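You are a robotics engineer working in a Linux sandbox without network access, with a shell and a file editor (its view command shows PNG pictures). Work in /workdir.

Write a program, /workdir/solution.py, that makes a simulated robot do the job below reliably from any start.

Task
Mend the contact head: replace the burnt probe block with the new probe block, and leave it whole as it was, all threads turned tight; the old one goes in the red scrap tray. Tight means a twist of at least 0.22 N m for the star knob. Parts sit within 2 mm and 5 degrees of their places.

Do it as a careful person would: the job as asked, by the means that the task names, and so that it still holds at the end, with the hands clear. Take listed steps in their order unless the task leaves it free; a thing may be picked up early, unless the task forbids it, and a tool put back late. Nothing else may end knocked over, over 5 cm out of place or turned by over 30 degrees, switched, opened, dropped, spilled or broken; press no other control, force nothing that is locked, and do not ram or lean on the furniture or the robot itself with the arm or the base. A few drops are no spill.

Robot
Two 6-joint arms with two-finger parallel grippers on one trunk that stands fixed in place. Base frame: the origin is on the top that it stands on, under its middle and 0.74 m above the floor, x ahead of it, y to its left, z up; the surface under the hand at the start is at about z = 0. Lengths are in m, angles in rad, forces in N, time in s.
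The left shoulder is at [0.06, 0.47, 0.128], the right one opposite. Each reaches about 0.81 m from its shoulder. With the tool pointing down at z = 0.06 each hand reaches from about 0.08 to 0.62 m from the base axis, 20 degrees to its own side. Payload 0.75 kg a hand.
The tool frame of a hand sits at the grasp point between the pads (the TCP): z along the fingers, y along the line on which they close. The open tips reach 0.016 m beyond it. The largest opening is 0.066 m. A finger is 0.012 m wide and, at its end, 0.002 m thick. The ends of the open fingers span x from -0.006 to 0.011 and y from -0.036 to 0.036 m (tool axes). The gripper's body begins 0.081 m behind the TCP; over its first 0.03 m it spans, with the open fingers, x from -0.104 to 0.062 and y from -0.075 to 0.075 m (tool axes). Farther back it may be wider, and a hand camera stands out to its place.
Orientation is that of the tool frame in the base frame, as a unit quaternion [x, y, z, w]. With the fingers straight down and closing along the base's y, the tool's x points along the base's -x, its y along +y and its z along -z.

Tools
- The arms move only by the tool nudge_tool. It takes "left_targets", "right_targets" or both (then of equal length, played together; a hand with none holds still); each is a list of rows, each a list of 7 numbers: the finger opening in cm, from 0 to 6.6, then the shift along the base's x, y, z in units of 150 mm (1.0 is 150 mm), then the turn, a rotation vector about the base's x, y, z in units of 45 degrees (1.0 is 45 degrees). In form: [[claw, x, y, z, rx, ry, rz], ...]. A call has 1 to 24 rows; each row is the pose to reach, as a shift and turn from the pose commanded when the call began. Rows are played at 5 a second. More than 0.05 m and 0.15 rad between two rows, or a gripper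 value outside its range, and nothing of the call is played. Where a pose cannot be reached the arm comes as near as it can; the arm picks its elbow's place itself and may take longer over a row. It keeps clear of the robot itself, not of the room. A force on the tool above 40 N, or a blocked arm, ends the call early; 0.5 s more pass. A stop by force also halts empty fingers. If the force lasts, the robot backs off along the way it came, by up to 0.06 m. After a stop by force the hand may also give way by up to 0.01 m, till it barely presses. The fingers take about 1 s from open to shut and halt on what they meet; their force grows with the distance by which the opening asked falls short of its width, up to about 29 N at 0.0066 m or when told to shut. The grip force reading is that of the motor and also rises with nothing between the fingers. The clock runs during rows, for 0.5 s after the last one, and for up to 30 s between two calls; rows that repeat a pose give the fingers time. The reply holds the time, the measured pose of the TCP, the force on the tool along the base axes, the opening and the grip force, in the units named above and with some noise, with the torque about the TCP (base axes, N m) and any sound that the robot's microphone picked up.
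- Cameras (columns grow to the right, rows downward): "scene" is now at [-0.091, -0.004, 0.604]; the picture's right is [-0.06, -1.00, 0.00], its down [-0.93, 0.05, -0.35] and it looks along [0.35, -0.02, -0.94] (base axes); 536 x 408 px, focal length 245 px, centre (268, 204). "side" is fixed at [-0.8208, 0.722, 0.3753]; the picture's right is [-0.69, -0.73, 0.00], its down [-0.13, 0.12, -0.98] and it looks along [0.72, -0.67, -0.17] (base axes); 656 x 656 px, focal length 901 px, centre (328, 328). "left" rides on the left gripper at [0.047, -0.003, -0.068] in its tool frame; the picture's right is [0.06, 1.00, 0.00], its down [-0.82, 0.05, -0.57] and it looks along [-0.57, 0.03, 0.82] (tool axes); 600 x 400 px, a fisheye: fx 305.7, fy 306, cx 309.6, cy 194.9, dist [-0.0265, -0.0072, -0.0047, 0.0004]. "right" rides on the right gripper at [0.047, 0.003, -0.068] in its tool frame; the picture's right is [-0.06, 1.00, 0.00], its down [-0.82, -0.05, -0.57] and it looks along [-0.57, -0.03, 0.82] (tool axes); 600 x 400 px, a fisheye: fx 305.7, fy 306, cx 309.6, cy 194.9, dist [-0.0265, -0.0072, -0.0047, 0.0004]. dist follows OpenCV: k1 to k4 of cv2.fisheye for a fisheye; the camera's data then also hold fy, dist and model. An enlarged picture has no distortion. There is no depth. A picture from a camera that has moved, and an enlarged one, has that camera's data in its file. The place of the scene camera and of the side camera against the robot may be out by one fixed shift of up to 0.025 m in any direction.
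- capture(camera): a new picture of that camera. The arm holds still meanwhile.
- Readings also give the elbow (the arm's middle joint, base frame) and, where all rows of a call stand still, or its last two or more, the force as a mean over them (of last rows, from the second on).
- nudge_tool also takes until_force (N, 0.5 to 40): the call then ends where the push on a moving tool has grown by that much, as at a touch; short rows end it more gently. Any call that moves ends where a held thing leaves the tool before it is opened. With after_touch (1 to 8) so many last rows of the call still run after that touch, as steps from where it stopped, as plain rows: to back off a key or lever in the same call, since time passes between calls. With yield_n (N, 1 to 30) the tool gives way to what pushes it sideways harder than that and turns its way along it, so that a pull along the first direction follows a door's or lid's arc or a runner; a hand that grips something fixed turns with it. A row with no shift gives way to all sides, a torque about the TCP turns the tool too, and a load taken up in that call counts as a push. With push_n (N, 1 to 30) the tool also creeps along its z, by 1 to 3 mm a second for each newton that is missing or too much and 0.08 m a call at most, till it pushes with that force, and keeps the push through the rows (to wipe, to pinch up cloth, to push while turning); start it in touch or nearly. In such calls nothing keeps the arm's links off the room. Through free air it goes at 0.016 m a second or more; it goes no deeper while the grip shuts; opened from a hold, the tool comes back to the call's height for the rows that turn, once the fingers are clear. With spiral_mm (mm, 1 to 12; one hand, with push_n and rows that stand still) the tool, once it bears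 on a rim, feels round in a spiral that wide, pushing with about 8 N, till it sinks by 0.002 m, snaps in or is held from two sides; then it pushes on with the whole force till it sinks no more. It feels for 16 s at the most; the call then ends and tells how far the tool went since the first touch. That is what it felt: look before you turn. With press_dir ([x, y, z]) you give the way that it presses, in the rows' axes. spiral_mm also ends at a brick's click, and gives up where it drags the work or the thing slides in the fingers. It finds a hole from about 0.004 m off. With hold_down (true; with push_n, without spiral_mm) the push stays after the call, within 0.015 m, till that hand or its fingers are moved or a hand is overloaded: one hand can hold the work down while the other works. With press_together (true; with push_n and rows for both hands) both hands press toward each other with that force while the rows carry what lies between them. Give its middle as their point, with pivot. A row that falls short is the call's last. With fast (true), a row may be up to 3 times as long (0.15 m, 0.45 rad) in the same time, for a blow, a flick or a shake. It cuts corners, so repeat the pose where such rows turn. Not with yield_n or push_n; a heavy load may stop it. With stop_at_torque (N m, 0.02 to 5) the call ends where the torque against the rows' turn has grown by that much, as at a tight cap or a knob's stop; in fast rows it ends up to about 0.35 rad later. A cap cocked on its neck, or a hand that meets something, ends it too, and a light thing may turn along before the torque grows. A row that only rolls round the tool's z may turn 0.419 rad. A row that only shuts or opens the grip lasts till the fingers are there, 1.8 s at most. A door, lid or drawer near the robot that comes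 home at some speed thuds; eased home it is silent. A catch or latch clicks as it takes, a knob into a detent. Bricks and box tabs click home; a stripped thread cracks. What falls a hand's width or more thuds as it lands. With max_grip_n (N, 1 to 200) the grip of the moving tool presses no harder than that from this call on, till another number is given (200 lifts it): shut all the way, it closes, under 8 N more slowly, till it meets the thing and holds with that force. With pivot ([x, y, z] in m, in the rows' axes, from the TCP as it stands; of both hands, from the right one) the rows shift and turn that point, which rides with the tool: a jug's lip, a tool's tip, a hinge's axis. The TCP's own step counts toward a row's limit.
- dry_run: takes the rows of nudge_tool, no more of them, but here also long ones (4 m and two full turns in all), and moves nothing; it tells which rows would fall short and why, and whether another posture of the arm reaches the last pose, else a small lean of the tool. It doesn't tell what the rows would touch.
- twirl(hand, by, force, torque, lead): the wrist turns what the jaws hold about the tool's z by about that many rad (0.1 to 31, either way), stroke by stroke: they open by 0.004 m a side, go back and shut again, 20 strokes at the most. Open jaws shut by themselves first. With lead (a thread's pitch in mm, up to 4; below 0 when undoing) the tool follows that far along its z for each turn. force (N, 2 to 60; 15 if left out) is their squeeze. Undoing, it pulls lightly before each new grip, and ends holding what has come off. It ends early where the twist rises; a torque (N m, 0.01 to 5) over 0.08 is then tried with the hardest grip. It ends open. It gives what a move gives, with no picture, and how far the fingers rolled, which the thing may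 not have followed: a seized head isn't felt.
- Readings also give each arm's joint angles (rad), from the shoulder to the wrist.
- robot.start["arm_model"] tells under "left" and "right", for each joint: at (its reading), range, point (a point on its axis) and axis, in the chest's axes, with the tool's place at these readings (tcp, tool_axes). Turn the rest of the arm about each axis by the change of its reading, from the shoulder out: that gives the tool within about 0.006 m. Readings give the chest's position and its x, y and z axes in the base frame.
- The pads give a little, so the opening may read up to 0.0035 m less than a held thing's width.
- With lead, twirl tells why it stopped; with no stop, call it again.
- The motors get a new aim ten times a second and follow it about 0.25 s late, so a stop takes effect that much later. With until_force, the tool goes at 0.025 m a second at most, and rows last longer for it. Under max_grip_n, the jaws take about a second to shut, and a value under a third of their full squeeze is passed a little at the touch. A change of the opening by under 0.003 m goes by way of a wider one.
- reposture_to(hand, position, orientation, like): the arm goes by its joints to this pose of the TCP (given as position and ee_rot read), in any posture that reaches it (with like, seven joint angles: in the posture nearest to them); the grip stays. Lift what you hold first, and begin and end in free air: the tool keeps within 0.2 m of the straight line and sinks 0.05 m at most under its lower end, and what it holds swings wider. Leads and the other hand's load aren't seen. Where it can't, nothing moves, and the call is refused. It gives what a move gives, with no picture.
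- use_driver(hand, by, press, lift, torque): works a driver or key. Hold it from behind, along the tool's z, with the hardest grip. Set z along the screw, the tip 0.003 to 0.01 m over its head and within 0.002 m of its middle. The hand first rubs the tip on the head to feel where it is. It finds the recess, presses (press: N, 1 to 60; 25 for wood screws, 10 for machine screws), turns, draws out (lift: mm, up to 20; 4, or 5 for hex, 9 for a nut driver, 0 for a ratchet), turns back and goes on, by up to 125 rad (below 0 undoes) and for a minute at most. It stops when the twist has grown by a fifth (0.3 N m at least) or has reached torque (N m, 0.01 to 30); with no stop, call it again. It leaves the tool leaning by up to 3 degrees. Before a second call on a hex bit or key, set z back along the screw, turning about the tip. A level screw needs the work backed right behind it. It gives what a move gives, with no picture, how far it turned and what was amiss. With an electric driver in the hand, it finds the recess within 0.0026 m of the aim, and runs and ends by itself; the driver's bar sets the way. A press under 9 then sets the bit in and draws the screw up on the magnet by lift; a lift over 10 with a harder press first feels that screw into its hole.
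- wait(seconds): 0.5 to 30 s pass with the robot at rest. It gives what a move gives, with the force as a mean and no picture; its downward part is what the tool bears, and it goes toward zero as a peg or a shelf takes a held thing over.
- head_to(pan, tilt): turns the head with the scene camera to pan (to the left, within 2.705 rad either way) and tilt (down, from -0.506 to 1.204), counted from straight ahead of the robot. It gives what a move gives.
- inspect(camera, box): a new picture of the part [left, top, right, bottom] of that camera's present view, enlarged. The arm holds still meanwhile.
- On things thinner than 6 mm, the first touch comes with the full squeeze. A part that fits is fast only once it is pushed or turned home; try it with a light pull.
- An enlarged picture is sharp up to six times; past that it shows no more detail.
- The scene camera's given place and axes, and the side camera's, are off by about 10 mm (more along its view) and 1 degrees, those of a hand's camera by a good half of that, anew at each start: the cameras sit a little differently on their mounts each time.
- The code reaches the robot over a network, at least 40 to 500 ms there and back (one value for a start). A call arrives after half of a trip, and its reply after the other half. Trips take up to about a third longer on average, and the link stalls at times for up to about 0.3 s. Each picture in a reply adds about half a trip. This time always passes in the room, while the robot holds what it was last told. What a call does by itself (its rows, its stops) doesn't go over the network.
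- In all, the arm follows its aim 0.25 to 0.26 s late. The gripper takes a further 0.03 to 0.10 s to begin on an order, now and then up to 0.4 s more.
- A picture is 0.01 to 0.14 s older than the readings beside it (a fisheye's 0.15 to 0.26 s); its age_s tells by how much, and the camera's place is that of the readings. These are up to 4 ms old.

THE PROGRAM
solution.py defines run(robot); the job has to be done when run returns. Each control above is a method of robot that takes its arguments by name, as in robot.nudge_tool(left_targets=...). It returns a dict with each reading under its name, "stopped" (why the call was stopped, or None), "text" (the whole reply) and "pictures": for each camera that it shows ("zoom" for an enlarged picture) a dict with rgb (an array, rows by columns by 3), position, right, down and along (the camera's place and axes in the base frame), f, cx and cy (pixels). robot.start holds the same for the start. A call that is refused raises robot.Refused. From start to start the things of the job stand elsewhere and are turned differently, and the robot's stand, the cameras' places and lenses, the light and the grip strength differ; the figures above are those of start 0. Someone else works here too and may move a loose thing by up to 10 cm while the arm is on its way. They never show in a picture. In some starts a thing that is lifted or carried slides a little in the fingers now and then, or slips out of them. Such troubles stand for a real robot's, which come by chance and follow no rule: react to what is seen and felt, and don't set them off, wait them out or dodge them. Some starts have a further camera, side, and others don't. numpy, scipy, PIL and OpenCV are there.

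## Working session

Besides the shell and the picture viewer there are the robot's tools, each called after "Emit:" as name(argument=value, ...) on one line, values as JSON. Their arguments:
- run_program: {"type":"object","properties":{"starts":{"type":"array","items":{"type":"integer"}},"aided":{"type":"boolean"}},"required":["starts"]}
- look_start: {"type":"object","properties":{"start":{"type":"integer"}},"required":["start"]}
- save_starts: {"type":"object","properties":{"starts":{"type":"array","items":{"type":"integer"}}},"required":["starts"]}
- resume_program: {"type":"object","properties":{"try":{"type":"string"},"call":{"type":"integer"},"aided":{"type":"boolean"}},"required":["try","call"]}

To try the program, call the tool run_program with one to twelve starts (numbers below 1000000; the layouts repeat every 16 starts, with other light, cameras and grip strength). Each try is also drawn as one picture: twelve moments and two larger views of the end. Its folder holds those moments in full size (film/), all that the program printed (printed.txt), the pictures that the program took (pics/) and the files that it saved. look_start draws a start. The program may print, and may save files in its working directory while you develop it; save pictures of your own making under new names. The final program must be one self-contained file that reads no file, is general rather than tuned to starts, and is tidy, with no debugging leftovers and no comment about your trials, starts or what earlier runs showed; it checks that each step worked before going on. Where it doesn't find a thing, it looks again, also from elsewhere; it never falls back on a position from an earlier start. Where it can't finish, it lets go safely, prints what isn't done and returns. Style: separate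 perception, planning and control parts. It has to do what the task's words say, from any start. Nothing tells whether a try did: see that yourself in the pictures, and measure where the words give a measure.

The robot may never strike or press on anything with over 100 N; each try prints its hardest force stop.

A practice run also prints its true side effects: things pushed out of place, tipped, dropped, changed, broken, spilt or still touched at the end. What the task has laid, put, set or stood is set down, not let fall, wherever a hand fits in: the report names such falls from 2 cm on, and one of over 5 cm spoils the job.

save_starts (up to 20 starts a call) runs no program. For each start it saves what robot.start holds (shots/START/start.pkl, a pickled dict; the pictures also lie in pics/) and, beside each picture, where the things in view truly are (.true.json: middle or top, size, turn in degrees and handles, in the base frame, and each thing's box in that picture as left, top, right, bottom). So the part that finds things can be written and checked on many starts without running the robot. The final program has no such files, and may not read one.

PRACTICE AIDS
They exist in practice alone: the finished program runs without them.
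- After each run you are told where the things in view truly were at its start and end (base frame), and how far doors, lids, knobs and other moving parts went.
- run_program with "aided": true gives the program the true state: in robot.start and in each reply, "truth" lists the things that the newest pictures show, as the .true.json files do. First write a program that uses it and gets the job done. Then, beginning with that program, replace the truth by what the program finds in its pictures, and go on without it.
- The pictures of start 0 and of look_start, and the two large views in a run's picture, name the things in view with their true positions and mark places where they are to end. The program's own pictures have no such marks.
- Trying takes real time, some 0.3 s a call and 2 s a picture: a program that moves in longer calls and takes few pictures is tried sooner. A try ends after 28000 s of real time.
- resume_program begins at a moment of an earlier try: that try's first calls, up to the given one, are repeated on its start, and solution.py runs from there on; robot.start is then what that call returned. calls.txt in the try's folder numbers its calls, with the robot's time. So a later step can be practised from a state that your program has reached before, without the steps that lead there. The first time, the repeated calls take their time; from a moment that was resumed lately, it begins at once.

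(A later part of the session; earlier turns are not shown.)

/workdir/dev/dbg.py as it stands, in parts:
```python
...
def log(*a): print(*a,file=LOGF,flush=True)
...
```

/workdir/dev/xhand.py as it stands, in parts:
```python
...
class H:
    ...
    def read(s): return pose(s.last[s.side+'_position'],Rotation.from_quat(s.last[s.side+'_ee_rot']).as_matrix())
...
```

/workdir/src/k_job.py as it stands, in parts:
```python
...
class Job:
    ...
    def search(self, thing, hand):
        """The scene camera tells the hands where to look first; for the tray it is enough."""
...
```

Emit:
run_program(starts=[110,111,112,113,114,115,116,117], aided=true)

```text
start 110: the program ran to its end; ended at 1011 s after 821 calls; force stops 0; side effects: none; picture: runs/046_start110/film.png
truly, at the start (base frame, m): new probe block middle [0.117, -0.279, 0.017], turned 177.0 degrees; clamp bar middle [0.18, -0.077, 0.054], turned -90.0 degrees; star knob middle [0.18, -0.074, 0.073], turned -90.0 degrees; burnt probe block middle [0.18, -0.022, 0.051], turned -90.0 degrees; scrap tray top [0.175, 0.2, 0.004], turned -90.0 degrees; leaflet middle [0.424, -0.048, 0.133], turned -108.0 degrees; red scrap tray middle [0.175, 0.2, 0.018], turned -90.0 degrees
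truly, at the end (base frame, m): new probe block middle [0.18, -0.022, 0.051], turned -90.0 degrees; clamp bar middle [0.181, -0.077, 0.054], turned -90.0 degrees; star knob middle [0.18, -0.074, 0.072], turned -64.0 degrees; burnt probe block middle [0.144, 0.239, 0.021], turned 97.0 degrees; scrap tray top [0.174, 0.202, 0.004], turned -90.0 degrees; red scrap tray middle [0.174, 0.202, 0.018], turned -90.0 degrees; leaflet middle [0.424, -0.048, 0.133], turned -108.0 degrees
the clamp bar slipped out of the fingers
the burnt probe block slipped out of the fingers
the new probe block slipped out of the fingers
the star knob slipped out of the fingers
the star knob is tight at about 0.42 N m
the contact head is mended

start 111: the program ran to its end; ended at 5412 s after 2880 calls; force stops 0; side effects: ch knob on the floor; picture: runs/046_start111/film.png
truly, at the start (base frame, m): new probe block middle [0.171, -0.224, 0.017], turned -87.0 degrees; clamp bar middle [0.13, -0.077, 0.054], turned -90.0 degrees; star knob middle [0.13, -0.074, 0.073], turned -90.0 degrees; burnt probe block middle [0.13, -0.022, 0.051], turned -90.0 degrees; scrap tray top [0.125, 0.2, 0.004], turned -90.0 degrees; leaflet middle [0.365, 0.068, 0.133], turned -98.0 degrees; red scrap tray middle [0.125, 0.2, 0.018], turned -90.0 degrees
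truly, at the end (base frame, m): new probe block middle [0.171, -0.224, 0.017], turned -87.0 degrees; clamp bar middle [0.13, -0.077, 0.054], turned -90.0 degrees; star knob middle [-0.294, -0.466, -0.724], turned 55.0 degrees; burnt probe block middle [0.13, -0.022, 0.051], turned -90.0 degrees; scrap tray top [0.125, 0.2, 0.004], turned -90.0 degrees; red scrap tray middle [0.125, 0.2, 0.018], turned -90.0 degrees; leaflet middle [0.365, 0.068, 0.133], turned -98.0 degrees
the star knob slipped out of the fingers
the star knob was not found
the star knob was not found
the star knob was not found
the star knob was not found
the star knob was not found
the star knob was not found
the star knob was not found
the star knob was not found
the star knob was not found
the star knob was not found
the star knob was not found
not done: take off the star knob; take off the clamp bar; put the burnt probe block in the tray; seat the new probe block; put on the clamp bar; screw on the star knob; check the head

start 112: the program ran to its end; ended at 1265 s after 1301 calls; force stops 0; side effects: none; picture: runs/046_start112/film.png
truly, at the start (base frame, m): new probe block middle [0.031, -0.282, 0.017], turned -54.0 degrees; clamp bar middle [0.18, -0.077, 0.054], turned -90.0 degrees; star knob middle [0.18, -0.074, 0.073], turned -90.0 degrees; burnt probe block middle [0.18, -0.022, 0.051], turned -90.0 degrees; scrap tray top [0.175, 0.2, 0.004], turned -90.0 degrees; leaflet middle [0.424, -0.088, 0.133], turned -80.0 degrees; red scrap tray middle [0.175, 0.2, 0.018], turned -90.0 degrees
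truly, at the end (base frame, m): new probe block middle [0.18, -0.022, 0.051], turned -90.0 degrees; clamp bar middle [0.18, -0.077, 0.054], turned -90.0 degrees; star knob middle [0.18, -0.074, 0.072], turned 111.0 degrees; burnt probe block middle [0.177, 0.202, 0.021], turned 135.0 degrees; scrap tray top [0.177, 0.208, 0.004], turned -93.0 degrees; red scrap tray middle [0.177, 0.208, 0.018], turned -93.0 degrees; leaflet middle [0.424, -0.088, 0.133], turned -80.0 degrees
the clamp bar slipped out of the fingers
the burnt probe block slipped out of the fingers
the new probe block slipped out of the fingers
the fingers did not get round the new probe block
the right arm was stopped: a pose was out of its reach
the right arm was stopped: a pose was out of its reach
the clamp bar slipped out of the fingers
the right arm was stopped: a pose was out of its reach
the star knob is tight at about 0.50 N m
the contact head is mended

start 113: the program ran to its end; ended at 953 s after 781 calls; force stops 0; side effects: none; picture: runs/046_start113/film.png
truly, at the start (base frame, m): new probe block middle [0.116, -0.343, 0.017], turned 132.0 degrees; clamp bar middle [0.13, -0.077, 0.054], turned -90.0 degrees; star knob middle [0.13, -0.074, 0.073], turned -90.0 degrees; burnt probe block middle [0.13, -0.022, 0.051], turned -90.0 degrees; scrap tray top [0.125, 0.2, 0.004], turned -90.0 degrees; red scrap tray middle [0.125, 0.2, 0.018], turned -90.0 degrees
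truly, at the end (base frame, m): new probe block middle [0.13, -0.022, 0.051], turned -90.0 degrees; clamp bar middle [0.13, -0.077, 0.054], turned -90.0 degrees; star knob middle [0.13, -0.074, 0.072], turned 98.0 degrees; burnt probe block middle [0.125, 0.199, 0.021], turned 86.0 degrees; scrap tray top [0.125, 0.2, 0.004], turned -90.0 degrees; red scrap tray middle [0.125, 0.2, 0.018], turned -90.0 degrees; leaflet middle [0.406, 0.054, 0.133], turned -95.0 degrees
the burnt probe block slipped out of the fingers
the clamp bar slipped out of the fingers
the star knob is tight at about 0.43 N m
the contact head is mended

start 114: the program ran to its end; ended at 1059 s after 937 calls; force stops 0; side effects: none; picture: runs/046_start114/film.png
truly, at the start (base frame, m): new probe block middle [0.269, -0.108, 0.017], turned 34.0 degrees; clamp bar middle [0.18, -0.077, 0.054], turned -90.0 degrees; star knob middle [0.18, -0.074, 0.073], turned -90.0 degrees; burnt probe block middle [0.18, -0.022, 0.051], turned -90.0 degrees; scrap tray top [0.175, 0.2, 0.004], turned -90.0 degrees; leaflet middle [0.45, 0.044, 0.133], turned -85.0 degrees; red scrap tray middle [0.175, 0.2, 0.018], turned -90.0 degrees
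truly, at the end (base frame, m): new probe block middle [0.18, -0.022, 0.051], turned -90.0 degrees; clamp bar middle [0.18, -0.077, 0.054], turned -89.0 degrees; star knob middle [0.18, -0.074, 0.072], turned 36.0 degrees; burnt probe block middle [0.175, 0.2, 0.021], turned -97.0 degrees; scrap tray top [0.175, 0.2, 0.004], turned -90.0 degrees; red scrap tray middle [0.175, 0.2, 0.018], turned -90.0 degrees
the star knob slipped out of the fingers
the fingers did not shut well on the star knob
the clamp bar slipped out of the fingers
the burnt probe block slipped out of the fingers
the clamp bar slipped out of the fingers
the star knob slipped out of the fingers
the star knob is tight at about 0.44 N m
the contact head is mended

start 115: the program ran to its end; ended at 1402 s after 997 calls; force stops 0; side effects: none; picture: runs/046_start115/film.png
truly, at the start (base frame, m): new probe block middle [0.067, -0.131, 0.017], turned -171.0 degrees; clamp bar middle [0.13, -0.027, 0.054], turned -90.0 degrees; star knob middle [0.13, -0.024, 0.073], turned -90.0 degrees; burnt probe block middle [0.13, 0.028, 0.051], turned -90.0 degrees; scrap tray top [0.125, 0.25, 0.004], turned -90.0 degrees; leaflet middle [0.346, -0.005, 0.133], turned -86.0 degrees; red scrap tray middle [0.125, 0.25, 0.018], turned -90.0 degrees
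truly, at the end (base frame, m): new probe block middle [0.13, 0.028, 0.051], turned -90.0 degrees; clamp bar middle [0.13, -0.027, 0.054], turned -90.0 degrees; star knob middle [0.13, -0.024, 0.072], turned -4.0 degrees; burnt probe block middle [0.126, 0.249, 0.021], turned -90.0 degrees; scrap tray top [0.125, 0.249, 0.004], turned -90.0 degrees; red scrap tray middle [0.125, 0.249, 0.018], turned -90.0 degrees; leaflet middle [0.346, -0.005, 0.133], turned -86.0 degrees
the star knob slipped out of the fingers
the burnt probe block slipped out of the fingers
the new probe block slipped out of the fingers
the clamp bar slipped out of the fingers
the star knob is not where it was
the star knob is not where it was
the star knob is not where it was
the star knob is tight at about 0.38 N m
the contact head is mended

start 116: the program ran to its end; ended at 1203 s after 1005 calls; force stops 0; side effects: ch burnt was dropped, not set down; picture: runs/046_start116/film.png
truly, at the start (base frame, m): new probe block middle [0.154, -0.125, 0.017], turned 175.0 degrees; clamp bar middle [0.18, -0.027, 0.054], turned -90.0 degrees; star knob middle [0.18, -0.024, 0.073], turned -90.0 degrees; burnt probe block middle [0.18, 0.028, 0.051], turned -90.0 degrees; scrap tray top [0.175, 0.25, 0.004], turned -90.0 degrees; leaflet middle [0.501, -0.021, 0.133], turned -96.0 degrees; red scrap tray middle [0.175, 0.25, 0.018], turned -90.0 degrees
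truly, at the end (base frame, m): new probe block middle [0.18, 0.028, 0.051], turned -90.0 degrees; clamp bar middle [0.18, -0.027, 0.054], turned -90.0 degrees; star knob middle [0.18, -0.024, 0.072], turned 26.0 degrees; burnt probe block middle [0.177, 0.25, 0.021], turned -91.0 degrees; scrap tray top [0.175, 0.25, 0.004], turned -90.0 degrees; red scrap tray middle [0.175, 0.25, 0.018], turned -90.0 degrees
the star knob slipped out of the fingers
the clamp bar slipped out of the fingers
the burnt probe block slipped out of the fingers
the new probe block is not where it was
the clamp bar slipped out of the fingers
the fingers did not get round the star knob
the star knob slipped out of the fingers
the star knob is tight at about 0.51 N m
the contact head is mended

start 117: the program ran to its end; ended at 793 s after 729 calls; force stops 0; side effects: none; picture: runs/046_start117/film.png
truly, at the start (base frame, m): new probe block middle [0.163, -0.257, 0.017], turned -5.0 degrees; clamp bar middle [0.18, -0.077, 0.054], turned -90.0 degrees; star knob middle [0.18, -0.074, 0.073], turned -90.0 degrees; burnt probe block middle [0.18, -0.022, 0.051], turned -90.0 degrees; scrap tray top [0.175, 0.2, 0.004], turned -90.0 degrees; leaflet middle [0.47, -0.019, 0.133], turned -94.0 degrees; red scrap tray middle [0.175, 0.2, 0.018], turned -90.0 degrees
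truly, at the end (base frame, m): new probe block middle [0.18, -0.022, 0.051], turned -90.0 degrees; clamp bar middle [0.18, -0.077, 0.054], turned -90.0 degrees; star knob middle [0.18, -0.074, 0.072], turned 98.0 degrees; burnt probe block middle [0.175, 0.202, 0.021], turned 93.0 degrees; scrap tray top [0.175, 0.2, 0.004], turned -90.0 degrees; red scrap tray middle [0.175, 0.2, 0.018], turned -90.0 degrees
the clamp bar slipped out of the fingers
the burnt probe block slipped out of the fingers
the star knob slipped out of the fingers
the star knob is tight at about 0.43 N m
the contact head is mended
```

```bash
cd /workdir; grep -n "DROP" -B12 -A10 runs/046_start111/log.txt | cut -c1-220 | head -50; echo ------; awk '/>> scrap_burnt_block/,/>> put_on/' runs/046_start116/log.txt | cut -c1-230 | head -120
```

```text
80-#155 >> reach_round star knob t=234 real=308
81-   #158 sight head True 0.99 302 tool [ 0.  -0.3  0.3] [-0.1 -0.   0. ] 
82-   #158 sight knob True 0.90 86 tool [0. 0. 0.] [ 0. -0. -0.] at [ 0.  -0.3 67.2] [  -0.     0.  -133.2] true [130. -74.  80.] y-132 t0
83-#161 advance=0 [-0.1  3.7 93.1] [ 0.2  0.5 77.1] F[-0.3  0.4  1.5] w51.3 g0 true [130. -74.  80.] y-132 t0
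84-   ADV 7.0 9 False [(0.0, 1.7), (7.7, 0.8), (7.1, 1.0), (6.8, 1.5)]
85-   #162 sight head True 1.00 283 tool [0.2 0.2 0.5] [-0.1  0.   0. ] 
86-   #162 sight knob True 0.94 79 tool [ 0.  0. -0.] [ 0.  0. -0.] at [ 0.  -0.3 67.3] [   0.2   -0.1 -133.5] true [130. -74.  80.] y-132 t0
87-#164 shut_on [ 0.5  3.6 91.7] [-0.3  0.  76.8] F[ 0.2 -0.9  3.6] w30.2 g32 true [130. -74.  80.] y-131 t0
88-#170 draw_up=1 [  1.2   4.  111.6] [-0.3  0.  76.7] F[ 0.5  0.9 -2.2] w30.2 g32 | load [ 0.4  0.2 27.2] [ -0.   -0.2 -13.3] true [131. -74.  99.] y-132 t0
89-   #171 load True 0.89 50 change [0.1 0.4 0.3] [-0.2  0.   0.6]
90-   #171 sight head True 0.99 277 tool [-0.2 -0.3 -0.9] [-0.1  0.  -0. ] 
91-#171 >> stand_aside t=247 real=327
92:#174 DROP star knob at [-29.3 -67.4 101.4] [-0.1 -0.1 -6.1]
93-   #175 TEXT ['heard: thud']
94-#175 TROUBLE the star knob slipped out of the fingers
95-#176 SNAP step 1
96-#176 >> take_off star knob t=254 real=335
97-#176 >> search star knob t=254 real=335
98-#178 travel [ 112.6 -327.2  280.8] [-0.7 -0.3  1.3] F[-1.4 -1.  -2.1] w19.8 g0 true [-294. -466. -724.] y145 t90
99-   #180 match 0.99 False
100-   #180 recognise star knob 0.41 45 mid [ 108. -622.   17.] y-162 t90 true [-294. -466. -724.] y145 t90
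101-   #181 match 0.99 False
102-   #181 recognise star knob 0.30 21 mid [  50. -607.   12.] y55 t5 true [-294. -466. -724.] y145 t90
------
#232 >> scrap_burnt_block t=364 real=509
#235 travel [  65.8 -374.4  281. ] [0.2 0.2 0.2] F[ 0.2  0.5 -0.7] w65.6 g0 true [ 222. -124.   13.] y29 t170
#235 >> get_bearings t=372 real=516
#239 travel [ 15.9  73.2 169.3] [  0.4  -0.3 -89.8] F[-1.2  3.4 -1.5] w66.1 g0 true [ 222. -124.   13.] y29 t170
   calib True [ 0.7  1.6 -9. ] [-0.1  0.  -0.2]
   #241 sight head True 0.76 336 tool [-9.  -1.5  0.4] [-1.6  5.   1.2] 
#241 >> pick burnt probe block t=378 real=527
#247 travel [ -4.6  51.6 113.3] [ -0.2   0.3 179.7] F[ 1.  -0.7  0.4] w66.1 g0 true [180.  28.  51.] y0 t0
   #248 sight head True 1.00 247 tool [ 1.2  3.  -2.2] [ 0.9 -0.7  0.9] 
   #248 sight burnt True 0.99 75 tool [ 0.2  0.1 -0.2] [0.  0.1 0. ] at [-0.1 51.9 34.2] [-0. -0.  0.] true [180.  28.  51.] y0 t0
#249 >> reach_round burnt probe block t=389 real=547
   #251 sight head True 1.00 204 tool [ 0.3 -0.   0.3] [-0.1 -0.2  0.3] 
   #251 sight burnt True 0.99 88 tool [ 0.1  0.  -0.1] [0. 0. 0.] at [-0.2 51.8 34.2] [-0. -0.  0.] true [180.  28.  51.] y0 t0
#255 advance=0 [-3.1 51.8 61.7] [ -0.1   0.1 179.8] F[ 0.2 -1.2  1. ] w66.1 g0 true [180.  28.  51.] y0 t0
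   ADV 7.0 9 False [(0.0, 0.8), (8.3, 1.6), (7.0, 0.1), (7.5, 0.8), (6.1, 1.0)]
   #256 sight head True 1.00 156 tool [0.6 0.3 0.7] [ 0.  -0.2  0.3] 
   #256 sight burnt True 0.90 85 tool [ 0.   0.  -0.1] [ 0.  0. -0.] at [-0.2 51.8 34.3] [-0.1 -0.1  0.1] true [180.  28.  51.] y0 t0
#258 shut_on [-4.3 52.3 61.2] [  -0.2   -0.  -179.7] F[ 0.1 -0.9  4.3] w59.5 g33 true [180.  28.  51.] y0 t0
#265 draw_up=1 [-4.3 52.6 79.3] [  -0.4    0.2 -179.6] F[-0.9  0.7 -2.7] w59.5 g33 | load [-0.3  0.7 18.4] [0.1 0.1 0.4] true [179.  28.  69.] y0 t0
   #266 load True 0.89 140 change [-0.2 -0.1  0.3] [ 0.1  0.1 -0.3]
   #266 sight head True 1.00 149 tool [-0.5 -0.3 -0.1] [-0.1  0.1 -0.2] 
#266 >> put_in_tray t=404 real=569
#269 DROP burnt probe block at [ -0.5 254.  172.7] [ 0.1  0.2 -0.1]
   #270 TEXT ['heard: thud']
#270 TROUBLE the burnt probe block slipped out of the fingers
#271 SNAP step 3
#271 >> scrap_burnt_block t=418 real=592
#271 >> search burnt probe block t=418 real=592
#274 travel [ 61.4 427.  277.6] [ 1.   1.7 -0.6] F[-1.8  0.4 -1.6] w20.0 g0 true [172. 225.  21.] y-2 t0
   #276 match 0.97 True
   #276 recognise burnt probe block 0.98 117 mid [171. 225.  17.] y-2 t0 true [172. 225.  21.] y-2 t0
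#276 >> search_for burnt probe block t=425 real=602
#280 travel [-31.  279.3 144.4] [  0.5  -1.2 -43.7] F[-0.4  0.3  2.1] w66.1 g0 true [172. 225.  21.] y-2 t0
   #281 match 1.00 True
   #281 recognise burnt probe block 0.98 158 mid [176. 229.  20.] y-2 t1 true [172. 225.  21.] y-2 t0
#282 >> pick burnt probe block t=432 real=618
#286 travel [ -4.6 249.9  86.2] [  1.   -1.7 -92.2] F[-0.5  0.1  0.3] w60.0 g0 true [172. 225.  21.] y-2 t0
   #287 sight burnt True 0.84 132 tool [ 2.4  1.1 -0.3] [ 0.2 -0.6  0.1] at [ -2.1 253.4   3.5] [ 0.7 -0.4 -3.3] true [172. 225.  21.] y-2 t0
#288 >> reach_round burnt probe block t=442 real=625
   #290 sight burnt True 0.98 138 tool [0.7 0.2 0.4] [ 0.  -0.1  0. ] at [ -3.  253.1   2.9] [ 0.7  0.  -3.4] true [172. 225.  21.] y-2 t0
#294 advance=0 [ -3.  249.6  33.1] [ -0.    0.  -93.7] F[ 0.8 -0.1  0.8] w60.0 g0 true [172. 225.  21.] y-2 t0
   ADV 7.0 9 False [(0.0, 1.2), (6.5, 1.1), (7.5, 1.1), (6.5, 1.9), (5.7, 0.8)]
   #295 sight burnt True 0.76 143 tool [ 0.5  0.3 -0.1] [-0.  0.  0.] at [ -4.  252.4   3.2] [ 0.5  0.2 -3.8] true [172. 225.  21.] y-2 t0
#298 shut_on [ -5.9 250.5  31.8] [ -0.4   0.8 -93.4] F[-0.3 -0.3  1.5] w39.4 g33 true [170. 226.  21.] y-2 t0
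#303 draw_up=1 [ -5.8 250.9  52.7] [ -0.3   0.8 -93.4] F[ 0.7  0.5 -2.6] w39.4 g33 | load [ -6.1 201.   -9.9] [ 0.6  0.7 -3.4] true [169. 225.  42.] y-2 t0
   #304 load True 0.95 180 change [ 0.  -0.3  0. ] [-0.  -0.3 -0. ]
#304 >> put_in_tray t=456 real=646
#309 travel [ -0.7 276.3  79.8] [ -0.3   0.8 -93.5] F[ 1.3 -2.5 -1.1] w39.4 g32 | load [ -1.  226.1  17.2] [ 0.5  0.4 -3.6] true [173. 249.  69.] y-2 t1
   #310 load True 0.95 181 change [ 0. -0. -0.] [ 0.1 -0.  -0. ]
   #310 sight tray True 1.00 64 tool [-0.1  0.4  1.9] [-1.1  0.3  0.1] at [  1.2 279.6   0. ] [-0.   0.  -0.7] true [175. 250.  18.] y0 t0
#311 >> set_down t=461 real=654
#316 advance=0 [  0.6 277.9  40.5] [ -0.5   0.7 -93.6] F[-0.5 -0.1  0.2] w39.4 g33 | load [  0.3 227.6 -22.1] [ 0.5  0.4 -3.7] true [176. 252.  28.] y-2 t1
   ADV 8.0 12 False [(0.0, 0.8), (8.1, 0.1), (7.4, 1.6), (7.4, 0.4), (7.8, 0.9), (6.4, 0.2)]
#320 advance=1 [  1.7 276.5  33.9] [ -0.5   0.5 -92.9] F[-0.7  2.  11. ] w39.4 g32 | load [  1.5 226.1 -28.7] [ 0.3  0.3 -3. ] true [177. 251.  21.] y0 t1
   ADV 2.0 3 True [(0.0, 0.2), (2.3, 0.6), (2.2, 0.4), (1.7, 3.6), (0.4, 11.0)]
#320 >> release t=469 real=665
#326 withdraw [  1.5 277.1  67.9] [ -0.8   0.6 -93.1] F[-0.6  0.7 -0.9] w61.2 g0 true [177. 250.  21.] y0 t0
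   #327 sight burnt True 0.86 147 tool [-0.4 -0.3 -0. ] [ 0.   0.  -0.1] at [  2.4 278.5   5.2] [-0.2  0.2 -2.4] true [177. 250.  21.] y0 t0
#327 SNAP step 4
#327 >> put_on new probe block t=475 real=674
```

```bash
cd /workdir && cat > /tmp/adv.py <<'E'
import glob,re,numpy as np,sys
from collections import defaultdict
ex=defaultdict(list); early=[]
for f in sorted(glob.glob(sys.argv[1]+'/log.txt')):
    for l in open(f):
        if l.startswith('   ADV'):
            _,step,press,r,rec=l.split(None,4); rec=eval(rec); step=float(step); press=float(press)
            free=[max(rec[0][1],0)]
            for k,(d,p) in enumerate(rec[1:]):
                e=p-np.median(free)
                if d>step/2:
                    ex[(step,press)].append(e)
                    if e>press+13: early.append((f,step,press,r,rec))
                    else: free.append(p)
            ex[('max',step,press)].append(max(p for d,p in rec))
for k,v in ex.items(): print(k,len(v),np.percentile(v,[5,50,95,99,100]).round(1))
for e in early: print(e)
E
python3 /tmp/adv.py 'runs/046_*'
```

```text
(7.0, 9.0) 310 [-0.9  0.1  1.3  1.6  2.8]
('max', 7.0, 9.0) 86 [0.9 1.6 2.2 3.7 4.1]
(8.0, 12.0) 149 [-0.9  0.1  1.2  1.4  1.5]
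('max', 8.0, 12.0) 33 [ 0.6  1.2  6.8 17.2 18.4]
(2.0, 3.0) 105 [-0.8  0.2  3.8  5.4  7.6]
('max', 2.0, 3.0) 30 [ 4.4  7.2 13.6 13.7 13.7]
(2.0, 8.0) 188 [-0.9  0.2  2.4  7.1  9.3]
('max', 2.0, 8.0) 23 [ 8.8 10.5 14.6 15.2 15.3]
```

```bash
cd /workdir && ls runs/046_start116 runs/046_start116/film | head -40; for d in runs/0{29,30,31,34,35,36,37,46}_*; do [ -f $d/log.txt ] || continue; python3 - $d <<'E'
import sys,re
L=open(sys.argv[1]+'/log.txt').read().split('\n')
for i,l in enumerate(L):
    if 'DROP burnt' in l:
        land=next((re.search(r'true (\[.*?\] y\S+ t\d+)',x).group(1) for x in L[i:] if 'recognise burnt' in x and 'true [' in x),None)
        j=next((k for k in range(i,len(L)) if '>> put_on' in L[k]),len(L))
        fin=next((re.search(r'true (\[.*?\] y\S+ t\d+)',x).group(1) for x in L[j:i:-1] if 'burnt' in x and 'true [' in x),None) if j<len(L) else None
        print(sys.argv[1][5:],re.search(r'at (\[.*?\])',l).group(1),'land',land,'fin',fin,'picks',sum('>> pick burnt' in x for x in L[i:j]))
E
done
```

```text
runs/046_start116:
calls.txt
film
film.png
fits.pkl
log.txt
pics
printed.txt
snaps.pkl
solution.py

runs/046_start116/film:
00_0s.png
01_51s.png
02_102s.png
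03_146s.png
04_210s.png
05_321s.png
06_425s.png
07_638s.png
08_747s.png
09_836s.png
10_1032s.png
11_1203s.png
029_start38 [ -0.6 254.   56. ] land [204. 243.  34.] y-90 t34 fin [178. 193.  21.] y-40 t0 picks 2
029_start40 [  0.5 118.6  69. ] land [178.  11.  59.] y0 t0 fin [176. 197.  21.] y0 t0 picks 1
029_start41 [ -0.3 253.7  65.4] land [172. 240.  21.] y173 t180 fin [172. 240.  21.] y173 t180 picks 0
029_start44 [ -0.9 231.4  69.6] land [147. 226.  24.] y-94 t90 fin [147. 226.  24.] y-94 t90 picks 0
029_start48 [ 1.1 72.8 69.1] land [164. -13.  59.] y-11 t0 fin [177. 198.  21.] y-9 t0 picks 1
029_start49 [ -1.8 251.6  69.4] land [151. 234.  21.] y-72 t0 fin [151. 234.  21.] y-72 t0 picks 0
030_start41 [ -0.5 253.9  66.8] land [150. 231.  21.] y-167 t0 fin [150. 231.  21.] y-167 t0 picks 0
030_start49 [ -1.7 251.5  69.2] land [ 85. 214.  21.] y176 t0 fin [ 85. 214.  21.] y176 t0 picks 0
030_start53 [ -0.1 226.6  66.2] land [180.  77.  17.] y-178 t139 fin [175. 204.  21.] y-178 t139 picks 1
030_start54 [ -0.2 141.1  67. ] land [246. 106.  17.] y-137 t0 fin [175. 220.  21.] y-139 t0 picks 1
030_start55 [  0.3 151.3  55.5] land [175. 107.  17.] y168 t139 fin [176. 212.  21.] y168 t139 picks 1
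037_start104 [ -0.2 276.5  67. ] land [186. 170.  21.] y6 t0 fin [176. 201.  21.] y8 t0 picks 1
037_start70 [ -0.4 276.5  67.8] land [211.  88.  17.] y119 t0 fin [172. 213.  21.] y119 t0 picks 1
037_start71 [ -1.6 231.3  68.6] land [110.  86.  20.] y162 t90 fin [178. 205.  24.] y161 t90 picks 1
037_start72 [ -0.6 276.2  50.5] land [176. 163.  21.] y0 t0 fin [176. 199.  21.] y0 t0 picks 1
037_start73 [ -0.9 231.3  69. ] land [173.  81.  17.] y-127 t139 fin [178. 202.  21.] y-129 t139 picks 1
037_start74 [ -0.3 251.4  68.5] land [179. 194.  21.] y-6 t0 fin [174. 197.  21.] y-6 t0 picks 1
037_start75 [ -1.7 253.8  69.2] land [154. 224.  24.] y173 t90 fin [128. 196.  24.] y173 t90 picks 2
037_start76 [ -0.5 276.5  67.8] land [216. 184.  24.] y38 t90 fin [221. 188.  25.] y44 t90 picks 2
046_start110 [ -0.4 254.   69.9] land [144. 239.  21.] y-173 t0 fin [144. 239.  21.] y-173 t0 picks 0
046_start112 [ -0.8 231.4  69. ] land [179.  48.  26.] y-178 t117 fin [177. 202.  21.] y-135 t180 picks 2
046_start113 [ -0.9 231.2  67.6] land [103.  76.  17.] y176 t139 fin [125. 199.  21.] y176 t139 picks 1
046_start114 [ -0.3 276.3  56.2] land [185. 164.  21.] y-6 t0 fin [175. 200.  21.] y-6 t0 picks 1
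046_start115 [ -1.5 277.1  68. ] land [132. 216.  21.] y0 t0 fin [126. 249.  21.] y0 t0 picks 1
046_start116 [ -0.5 254.  172.7] land [172. 225.  21.] y-2 t0 fin [177. 250.  21.] y0 t0 picks 1
046_start117 [ -0.7 231.3  65.2] land [179.  82.  17.] y-176 t139 fin [175. 202.  21.] y-176 t139 picks 1
```

```bash
cd /workdir && grep -n "^def route_options" -A62 solution.py; grep -n "^def parking_options" -A45 solution.py; grep -n "^def tray_options" -A25 solution.py; for d in runs/039_* runs/041_*; do echo $d $(grep -h slipped $d/printed.txt | sed 's/ slipped out of the fingers//' | tr '\n' ';'); done
```

```text
1270:def route_options(world, shoulder, points, start, goal):
1271-    """Lists of stops on which the tool's points keep clear of all things, low ones first.
1272-
1273-    The leaflet is tall and its place less well known: it gets a wide berth if there is room.
1274-    """
1275-    def swept(*stops):
1276-        poses = [stops[0]] + through(shoulder, stops, pace=15 * MM, spin=0.2)
1277-        return np.vstack([apply(each, points) for each in poses])
1278-
1279-    def berth(*stops):
1280-        return LEAFLET.gap(world.from_leaflet(swept(*stops)))
1281-
1282-    low, high = sorted((start[2, 3], goal[2, 3]))
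1283-    middle, tight = (start[:3, 3] + goal[:3, 3]) / 2, []
1284-    enough = min(30 * MM, berth(start) - 4 * MM, berth(goal) - 4 * MM)
1285-    detours = [(0, [])] + [(norm(aside), [pose(middle + aside, end[:3, :3])])
1286-                           for aside in grid(np.eye(3), (0.12, 0.12), 0.06) for end in (goal, start)
1287-                           if 0 < norm(aside) < 0.15]
1288-    heights = [(-0.01, low)] + [(rise, high + rise) for rise in (0, 0.015, 0.03, 0.05, 0.08, 0.12)]
1289-    ways = sorted(product(detours, heights), key=lambda way: way[0][0] + way[1][0])
1290-    for (_, detour), (_, height) in ways:
1291-        stops = [hovering(raised(stop, max(height - stop[2, 3], 0)), points)
1292-                 for stop in (start, *detour, goal)]
1293-        room = berth(start, *stops, goal)
1294-        if room > min(enough, 5 * MM) and world.gap(swept(*stops), LEAFLET) > 13 * MM:
1295-            if room > enough:
1296-                yield stops + [goal]
1297-            else:
1298-                tight.append((room, stops + [goal]))
1299-    yield from (stops for _, stops in sorted(tight, key=lambda route: -route[0]))
1300-
1301-
1302-def views_of_head(world, shoulder):
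1303-    """Poses from which a hand's camera sees the whole head."""
1304-    middle, side = apply(world.poses[HEAD], HEAD.middle), np.sign(shoulder[1])
1305-    return [tool_down((middle[0] + x, middle[1] + side * y, 0.17), -side * 90 * DEG)
1306-            for x, y in ((0, 0.05), (0, 0.1), (0.07, 0.13))]
1307-
1308-
1309-def views_of_spot(world, shoulder, spot, turned=0.0):
1310-    """Free poses from which a hand's camera sees a spot, best with the wrist so `turned`."""
1311-    views = [tool_down((*spot[:2], max(0.14, spot[2] + 0.1)), yaw * DEG) @ pose((0.04, 0, 0))
1312-             for yaw in range(0, 360, 45)]
1313-    views = [view for view in views if abs(wrist_angle(shoulder, view)) < 150 * DEG
1314-             and world.gap(apply(view, gripper_points(FULLY_OPEN))) > 20 * MM]
1315-    return sorted(views, key=lambda view: abs(wrist_angle(shoulder, view) - turned))
1316-
1317-
1318-def search_spots(shoulder, first):
1319-    """Spots that cover an arm's part of the bench, from a given one outward."""
1320-    spots = [spot for spot in first * [1, 1, 0] + grid(np.eye(3), (0.6, 0.9), 0.14)
1321-             if -0.08 < spot[0] < 0.45 and 0.1 < norm((spot - shoulder)[:2]) < 0.62]
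1322-    return [first] + sorted(spots, key=lambda spot: norm(spot - first))
1323-
1324-
1325-# ======================================================================================
1326-# Control: moving an arm
1327-# ======================================================================================
1328-
1329-ROWS_A_CALL, SHIFT_UNIT, TURN_UNIT = 24, 0.15, 45 * DEG
1330-JOINT_FRICTION = 13  # N by which the force reading may change while the hand moves freely
1331-HAND_VIEW, FINGER_VIEW, WIDE_VIEW = [155, 0, 465, 310], [130, 20, 490, 380], [110, 0, 510, 400]
1332-
1228:def parking_options(world, shoulder, part, hold, taker):
1229-    """Where to stand the held part: near the head, with room, away from edge and leaflet.
1230-
1231-    `taker` is the shoulder of the arm that is to pick it up again.
1232-    """
1233-    head, stance, options = world.poses[HEAD][:3, 3], best_stance(part, hold), []
1234-    for spot in head + grid(np.eye(3), (0.2, 0.36), 0.015):
1235-        near, far = sorted(norm((spot - each)[:2]) for each in (shoulder, taker))
1236-        if spot[0] < 0.03 or near < 0.21 or far > 0.58:
1237-            continue
1238-        room = world.gap([spot + [0, 0, 0.0122]]) - part.radius
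1239-        if room < 0.01 or any(norm((spot - other)[:2]) < 0.08 for other in world.taken):
1240-            continue
1241-        for yaw in np.arange(-3, 5) * 45 * DEG:
1242-            place = resting(part, spot, yaw, stance)
1243-            tools = [place @ inverse(hold), resting(part, spot, yaw) @ part.usual_grasp]
1244-            wrist = max(abs(wrist_angle(shoulder, tool)) for tool in tools)
1245-            if wrist < 140 * DEG:
1246-                cost = 0.3 * norm(spot - head) - 1.5 * min(room, 0.045) - 0.3 * min(spot[0], 0.12)
1247-                cost += 3 * max(far - 0.48, 0) + max(world.from_leaflet(spot)[0] + 0.07, 0)
1248-                cost += 0.01 * wrist + 0.004 * abs(yaw)
1249-                options.append((cost, place, tools))
1250-    points, tried = gripper_points(FULLY_OPEN), []
1251-    options.sort(key=lambda option: option[0])
1252-    for clearance, (_, place, tools) in product((22 * MM, 14 * MM), options):
1253-        if (not any(is_near(place, other, 0.04, 20 * DEG) for other in tried)
1254-                and min(world.gap(apply(tool, points)) for tool in tools) > clearance):
1255-            tried.append(place)
1256-            yield place
1257-
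1258-
1259-def lies_low(place):
1260-    """Whether the burnt block, in this attitude, has its middle well under the tray's rim."""
1261-    return np.ptp(apply(place, BURNT.hull)[:, 2]) < 52 * MM
1262-
1263-
1264-def tray_options(world, held):
1265-    """Poses for the burnt block, now at `held`, in the middle of the tray's floor."""
1266-    return [raised(resting(BURNT, world.poses[TRAY][:3, 3], yaw * DEG, held[:3, :3]), TRAY_FLOOR)
1267-            for yaw in (0, 45, -45, 90, -90, 180)]
1268-
1269-
1270-def route_options(world, shoulder, points, start, goal):
1271-    """Lists of stops on which the tool's points keep clear of all things, low ones first.
1272-
1273-    The leaflet is tall and its place less well known: it gets a wide berth if there is room.
1264:def tray_options(world, held):
1265-    """Poses for the burnt block, now at `held`, in the middle of the tray's floor."""
1266-    return [raised(resting(BURNT, world.poses[TRAY][:3, 3], yaw * DEG, held[:3, :3]), TRAY_FLOOR)
1267-            for yaw in (0, 45, -45, 90, -90, 180)]
1268-
1269-
1270-def route_options(world, shoulder, points, start, goal):
1271-    """Lists of stops on which the tool's points keep clear of all things, low ones first.
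1272-
1273-    The leaflet is tall and its place less well known: it gets a wide berth if there is room.
1274-    """
1275-    def swept(*stops):
1276-        poses = [stops[0]] + through(shoulder, stops, pace=15 * MM, spin=0.2)
1277-        return np.vstack([apply(each, points) for each in poses])
1278-
1279-    def berth(*stops):
1280-        return LEAFLET.gap(world.from_leaflet(swept(*stops)))
1281-
1282-    low, high = sorted((start[2, 3], goal[2, 3]))
1283-    middle, tight = (start[:3, 3] + goal[:3, 3]) / 2, []
1284-    enough = min(30 * MM, berth(start) - 4 * MM, berth(goal) - 4 * MM)
1285-    detours = [(0, [])] + [(norm(aside), [pose(middle + aside, end[:3, :3])])
1286-                           for aside in grid(np.eye(3), (0.12, 0.12), 0.06) for end in (goal, start)
1287-                           if 0 < norm(aside) < 0.15]
1288-    heights = [(-0.01, low)] + [(rise, high + rise) for rise in (0, 0.015, 0.03, 0.05, 0.08, 0.12)]
1289-    ways = sorted(product(detours, heights), key=lambda way: way[0][0] + way[1][0])
runs/039_start1008 the new probe block;the new probe block;
runs/039_start1009
runs/039_start1010 the burnt probe block;the clamp bar;
runs/039_start1011 the star knob;
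runs/039_start1012
runs/039_start1013 the clamp bar;
runs/039_start1014 the burnt probe block;
runs/039_start1015
runs/039_start1016 the new probe block;
runs/039_start1017
runs/041_start20010
runs/041_start20011
runs/041_start20012
runs/041_start20013
runs/041_start20014 the burnt probe block;the burnt probe block;the new probe block;
runs/041_start20015
runs/041_start20016
runs/041_start20017
runs/041_start20018
runs/041_start20019 the star knob;
```

```bash
cd /workdir && head -20 runs/046_start116/log.txt | cut -c1-200; cat dev/offl.py; grep -n "^class World" -A125 solution.py
```

```text
#0 SNAP step 0
#0 >> get_ready t=0 real=0
   #6 recognise leaflet 0.97 173 mid [512. -23. 161.] y-6 t0 true None
   #7 recognise contact head 0.95 577 mid [204.   1.  58.] y0 t0 true None
   #9 match 0.98 True
   #9 recognise scrap tray 1.00 207 mid [189. 254.  10.] y0 t0 true [175. 250.  18.] y0 t0
   #11 match 0.95 True
   #11 recognise new probe block 0.81 93 mid [175.  32.  96.] y-89 t75 true [ 154. -125.   17.] y-94 t0
#11 >> get_bearings t=9 real=59
#15 travel [ 17.9 -26.7 167.6] [-0.1 -0.  90.4] F[-0.3 -2.9 -0.8] w66.1 g0
   calib True [-7.7  4.1  3.7] [-0.2  0.4 -0.1]
   #17 sight head True 0.93 388 tool [12.2  2.  -2. ] [-1.6 -2.5  2.3] 
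#17 SNAP step 1
#17 >> take_off star knob t=50 real=90
#17 >> undo t=50 real=90
#21 travel [ -1.7   1.  121.6] [ 0.1 -0.2 90.1] F[ 0.3 -0.3  1.3] w48.0 g0 true [180. -24.  73.] y0 t0
   #22 sight head True 0.99 367 tool [ 0.2 -0.5 -0.8] [-0.  -0.   0.2] 
   #22 sight knob True 0.93 100 tool [-0.1  0.   0. ] [ 0. -0. -0.] at [ 0.  -0.  59.9] [-0.1  0.   0.1] true [180. -24.  73.] y0 t0
   #27 sight head True 1.00 328 tool [-0.3 -0.5  0.1] [0.  0.  0.2] 
   #27 sight knob True 0.93 91 tool [ 0.  0. -0.] [ 0. -0. -0.] at [ 0. -0. 60.] [-0.1  0.1  0. ] true [180. -24.  73.] y0 t0
# offline job from a snapshot: job=offline(run,call)
import os
exec(open('/workdir/dev/common.py').read())
_fmt=fmt
_cwd=os.getcwd(); os.chdir('/tmp'); exec(open('/workdir/dev/dbg.py').read()); os.chdir(_cwd); fmt=_fmt
class Fake:
    class Refused(Exception): pass
def offline(run,n):
    r=Fake(); r.start=pickle.load(open('/workdir/shots/%d/start.pkl'%(int(run.split('start')[1])%16),'rb'))
    job=Job(r); blob=[s for s in pickle.load(open(f'/workdir/runs/{run}/snaps.pkl','rb')) if s[0]==n][0][2]
    d=_named(job)
    class U(pickle.Unpickler):
        def persistent_load(s,k): return d[k]
        def find_class(s,m,nm): return globals()[nm] if nm in ('Grasp',) else super().find_class(m,nm)
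    for o,st in zip(_state(job),U(_io.BytesIO(blob)).load()): o.__dict__.update(st)
    return job
838:class World:
839-    """Where the things are believed to be, in the base frame.
840-
841-    A held part is not listed, nor is one that was not seen where it should be: `traces`
842-    tells where that was. `fallen` holds the parts that slipped and were not set down since.
843-    `taken` lists spots of the bench on which something unknown lies.
844-    """
845-
846-    def __init__(self, shoulders):
847-        self.stand = make_stand(shoulders)
848-        self.poses = {self.stand: np.eye(4)}
849-        self.traces, self.fallen, self.taken = {}, set(), []
850-
851-    def note(self, thing, place):
852-        """Enters a pose, made exact if the thing lies on the bench."""
853-        self.poses[thing] = place
854-        leans = self.gap(apply(place, thing.points), thing) < 4 * MM
855-        if abs(self.underside(thing)) < (8 if leans else 16) * MM and not self.is_in_tray(thing):
856-            self.poses[thing] = raised(place, -self.underside(thing))
857-            if tilt_of(place) < (5 if leans else 12) * DEG:
858-                self.poses[thing] = resting(thing, apply(place, thing.middle), yaw_of(place))
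859-
860-    def forget(self, thing):
861-        if thing in self.poses:
862-            self.traces[thing] = apply(self.poses.pop(thing), thing.middle)
863-
864-    def let_fall(self, part, place):
865-        """Notes as its trace the spot that lies straight under a part."""
866-        middle = apply(place, part.middle)
867-        depth = cast_into(self.seen_from(tool_down(middle)), UP[None])[0][0]
868-        self.traces[part] = middle - UP * (min(depth, middle[2]) - 10 * MM)
869-        self.fallen.add(part)
870-
871-    def seat(self, part):
872-        return self.poses[HEAD] @ part.seat
873-
874-    def seen_from(self, camera, *left_out):
875-        return [(body, inverse(camera) @ place) for body, place in self.poses.items()
876-                if body not in left_out]
877-
878-    def gap(self, points, *left_out):
879-        """How far the nearest of the points is from the things, the bench not counted."""
880-        return min(body.gap(apply(inverse(place), points)) for body, place in self.poses.items()
881-                   if body not in left_out)
882-
883-    def from_leaflet(self, points):
884-        """Points in the leaflet's frame, or far in front of it if none was seen."""
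885-        return apply(inverse(self.poses.get(LEAFLET, pose((2, 0, 0)))), points)
886-
887-    def underside(self, thing):
888-        return apply(self.poses[thing], thing.corners)[:, 2].min()
889-
890-    def knob_height(self):
891-        """How far the knob is above its seat."""
892-        return self.poses[KNOB][2, 3] - self.seat(KNOB)[2, 3]
893-
894-    def is_knob_on_stud(self):
895-        place = inverse(self.seat(KNOB)) @ self.poses[KNOB]
896-        return (norm(place[:2, 3]) < 2.5 * MM and tilt_of(place) < 7 * DEG
897-                and -2 * MM < place[2, 3] < THREAD_LENGTH + 2 * MM)
898-
899-    def is_seated(self, part):
900-        if part is KNOB:
901-            return self.is_knob_on_stud() and self.knob_height() < 1.5 * MM
902-        return is_near(self.seat(part), self.poses[part], 2 * MM, 4.5 * DEG)
903-
904-    def is_in_tray(self, thing):
905-        if thing is TRAY or TRAY not in self.poses:
906-            return False
907-        corners = apply(inverse(self.poses[TRAY]) @ self.poses[thing], thing.corners)
908-        return bool(np.all(np.abs(corners[:, :2]) < TRAY.size[:2] / 2)
909-                    and corners[:, 2].min() < 14 * MM)
910-
911-    def doubt_of(self, thing):
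912-        """How far a thing may be from its believed pose, by what it rests on."""
913-        place = self.poses[thing]
914-        if thing is KNOB and self.is_knob_on_stud():
915-            return ON_THE_STUD
916-        if thing is not TRAY and self.is_seated(thing):
917-            return IN_ITS_SEAT
918-        if abs(self.underside(thing)) > MM:
919-            return ANYHOW
920-        link = step_change(inverse(pose(apply(place, thing.middle))) @ place)
921-        return ON_THE_BENCH if tilt_of(place) < DEG else link @ TUMBLED @ link.T
922-
923-
924-class Surveyor:
925-    """Finds things with the scene camera. `askew` corrects that camera's given pose."""
926-
927-    def __init__(self, link, world):
928-        self.link, self.world, self.askew = link, world, np.eye(4)
929-
930-    def enlarged(self, overview, spot, size):
931-        """A picture of what is within `size` of a spot."""
932-        seen = apply(inverse(self.askew @ overview.pose), spot)
933-        limit = np.array(overview.rgb.shape[1::-1])
934-        half = np.clip(size * overview.focal / seen[2], 30, limit.min() / 2)
935-        centre = np.clip(overview.project(seen), half, limit - half)
936-        return self.link.picture('scene', [*(centre - half), *(centre + half)])
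937-
938-    def correct(self, change):
939-        """Moves the camera, and with it all that it has found."""
940-        self.askew = change @ self.askew
941-        self.world.poses.update({body: change @ place for body, place in self.world.poses.items()
942-                                 if body is not self.world.stand})
943-
944-    def find_head(self):
945-        """Finds the leaflet and the head, and by the head how far the camera's pose is out."""
946-        overview, poses = self.link.picture('scene'), self.world.poses
947-        fit = find_leaflet(overview)
948-        if fit.good(0.4):
949-            poses[LEAFLET] = overview.pose @ fit.placed
950-        others = self.world.seen_from(overview.pose)
951-        for spot in likely_spots(overview, overview.pose, HEAD, others, 3):
952-            picture = self.enlarged(overview, spot, 0.19)
953-            fit = find_head(picture, spot)
954-            if fit.good(0.55, 150):
955-                place = poses[HEAD] = picture.pose @ fit.placed
956-                self.correct(upright((*place[:2, 3], 0), yaw_of(place)) @ inverse(place))
957-                poses.update({part: self.world.seat(part) for part in (BURNT, BAR, KNOB)})
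958-                return True
959-        return False
960-
961-    def find(self, thing):
962-        overview = self.link.picture('scene')
963-        camera = self.askew @ overview.pose
```

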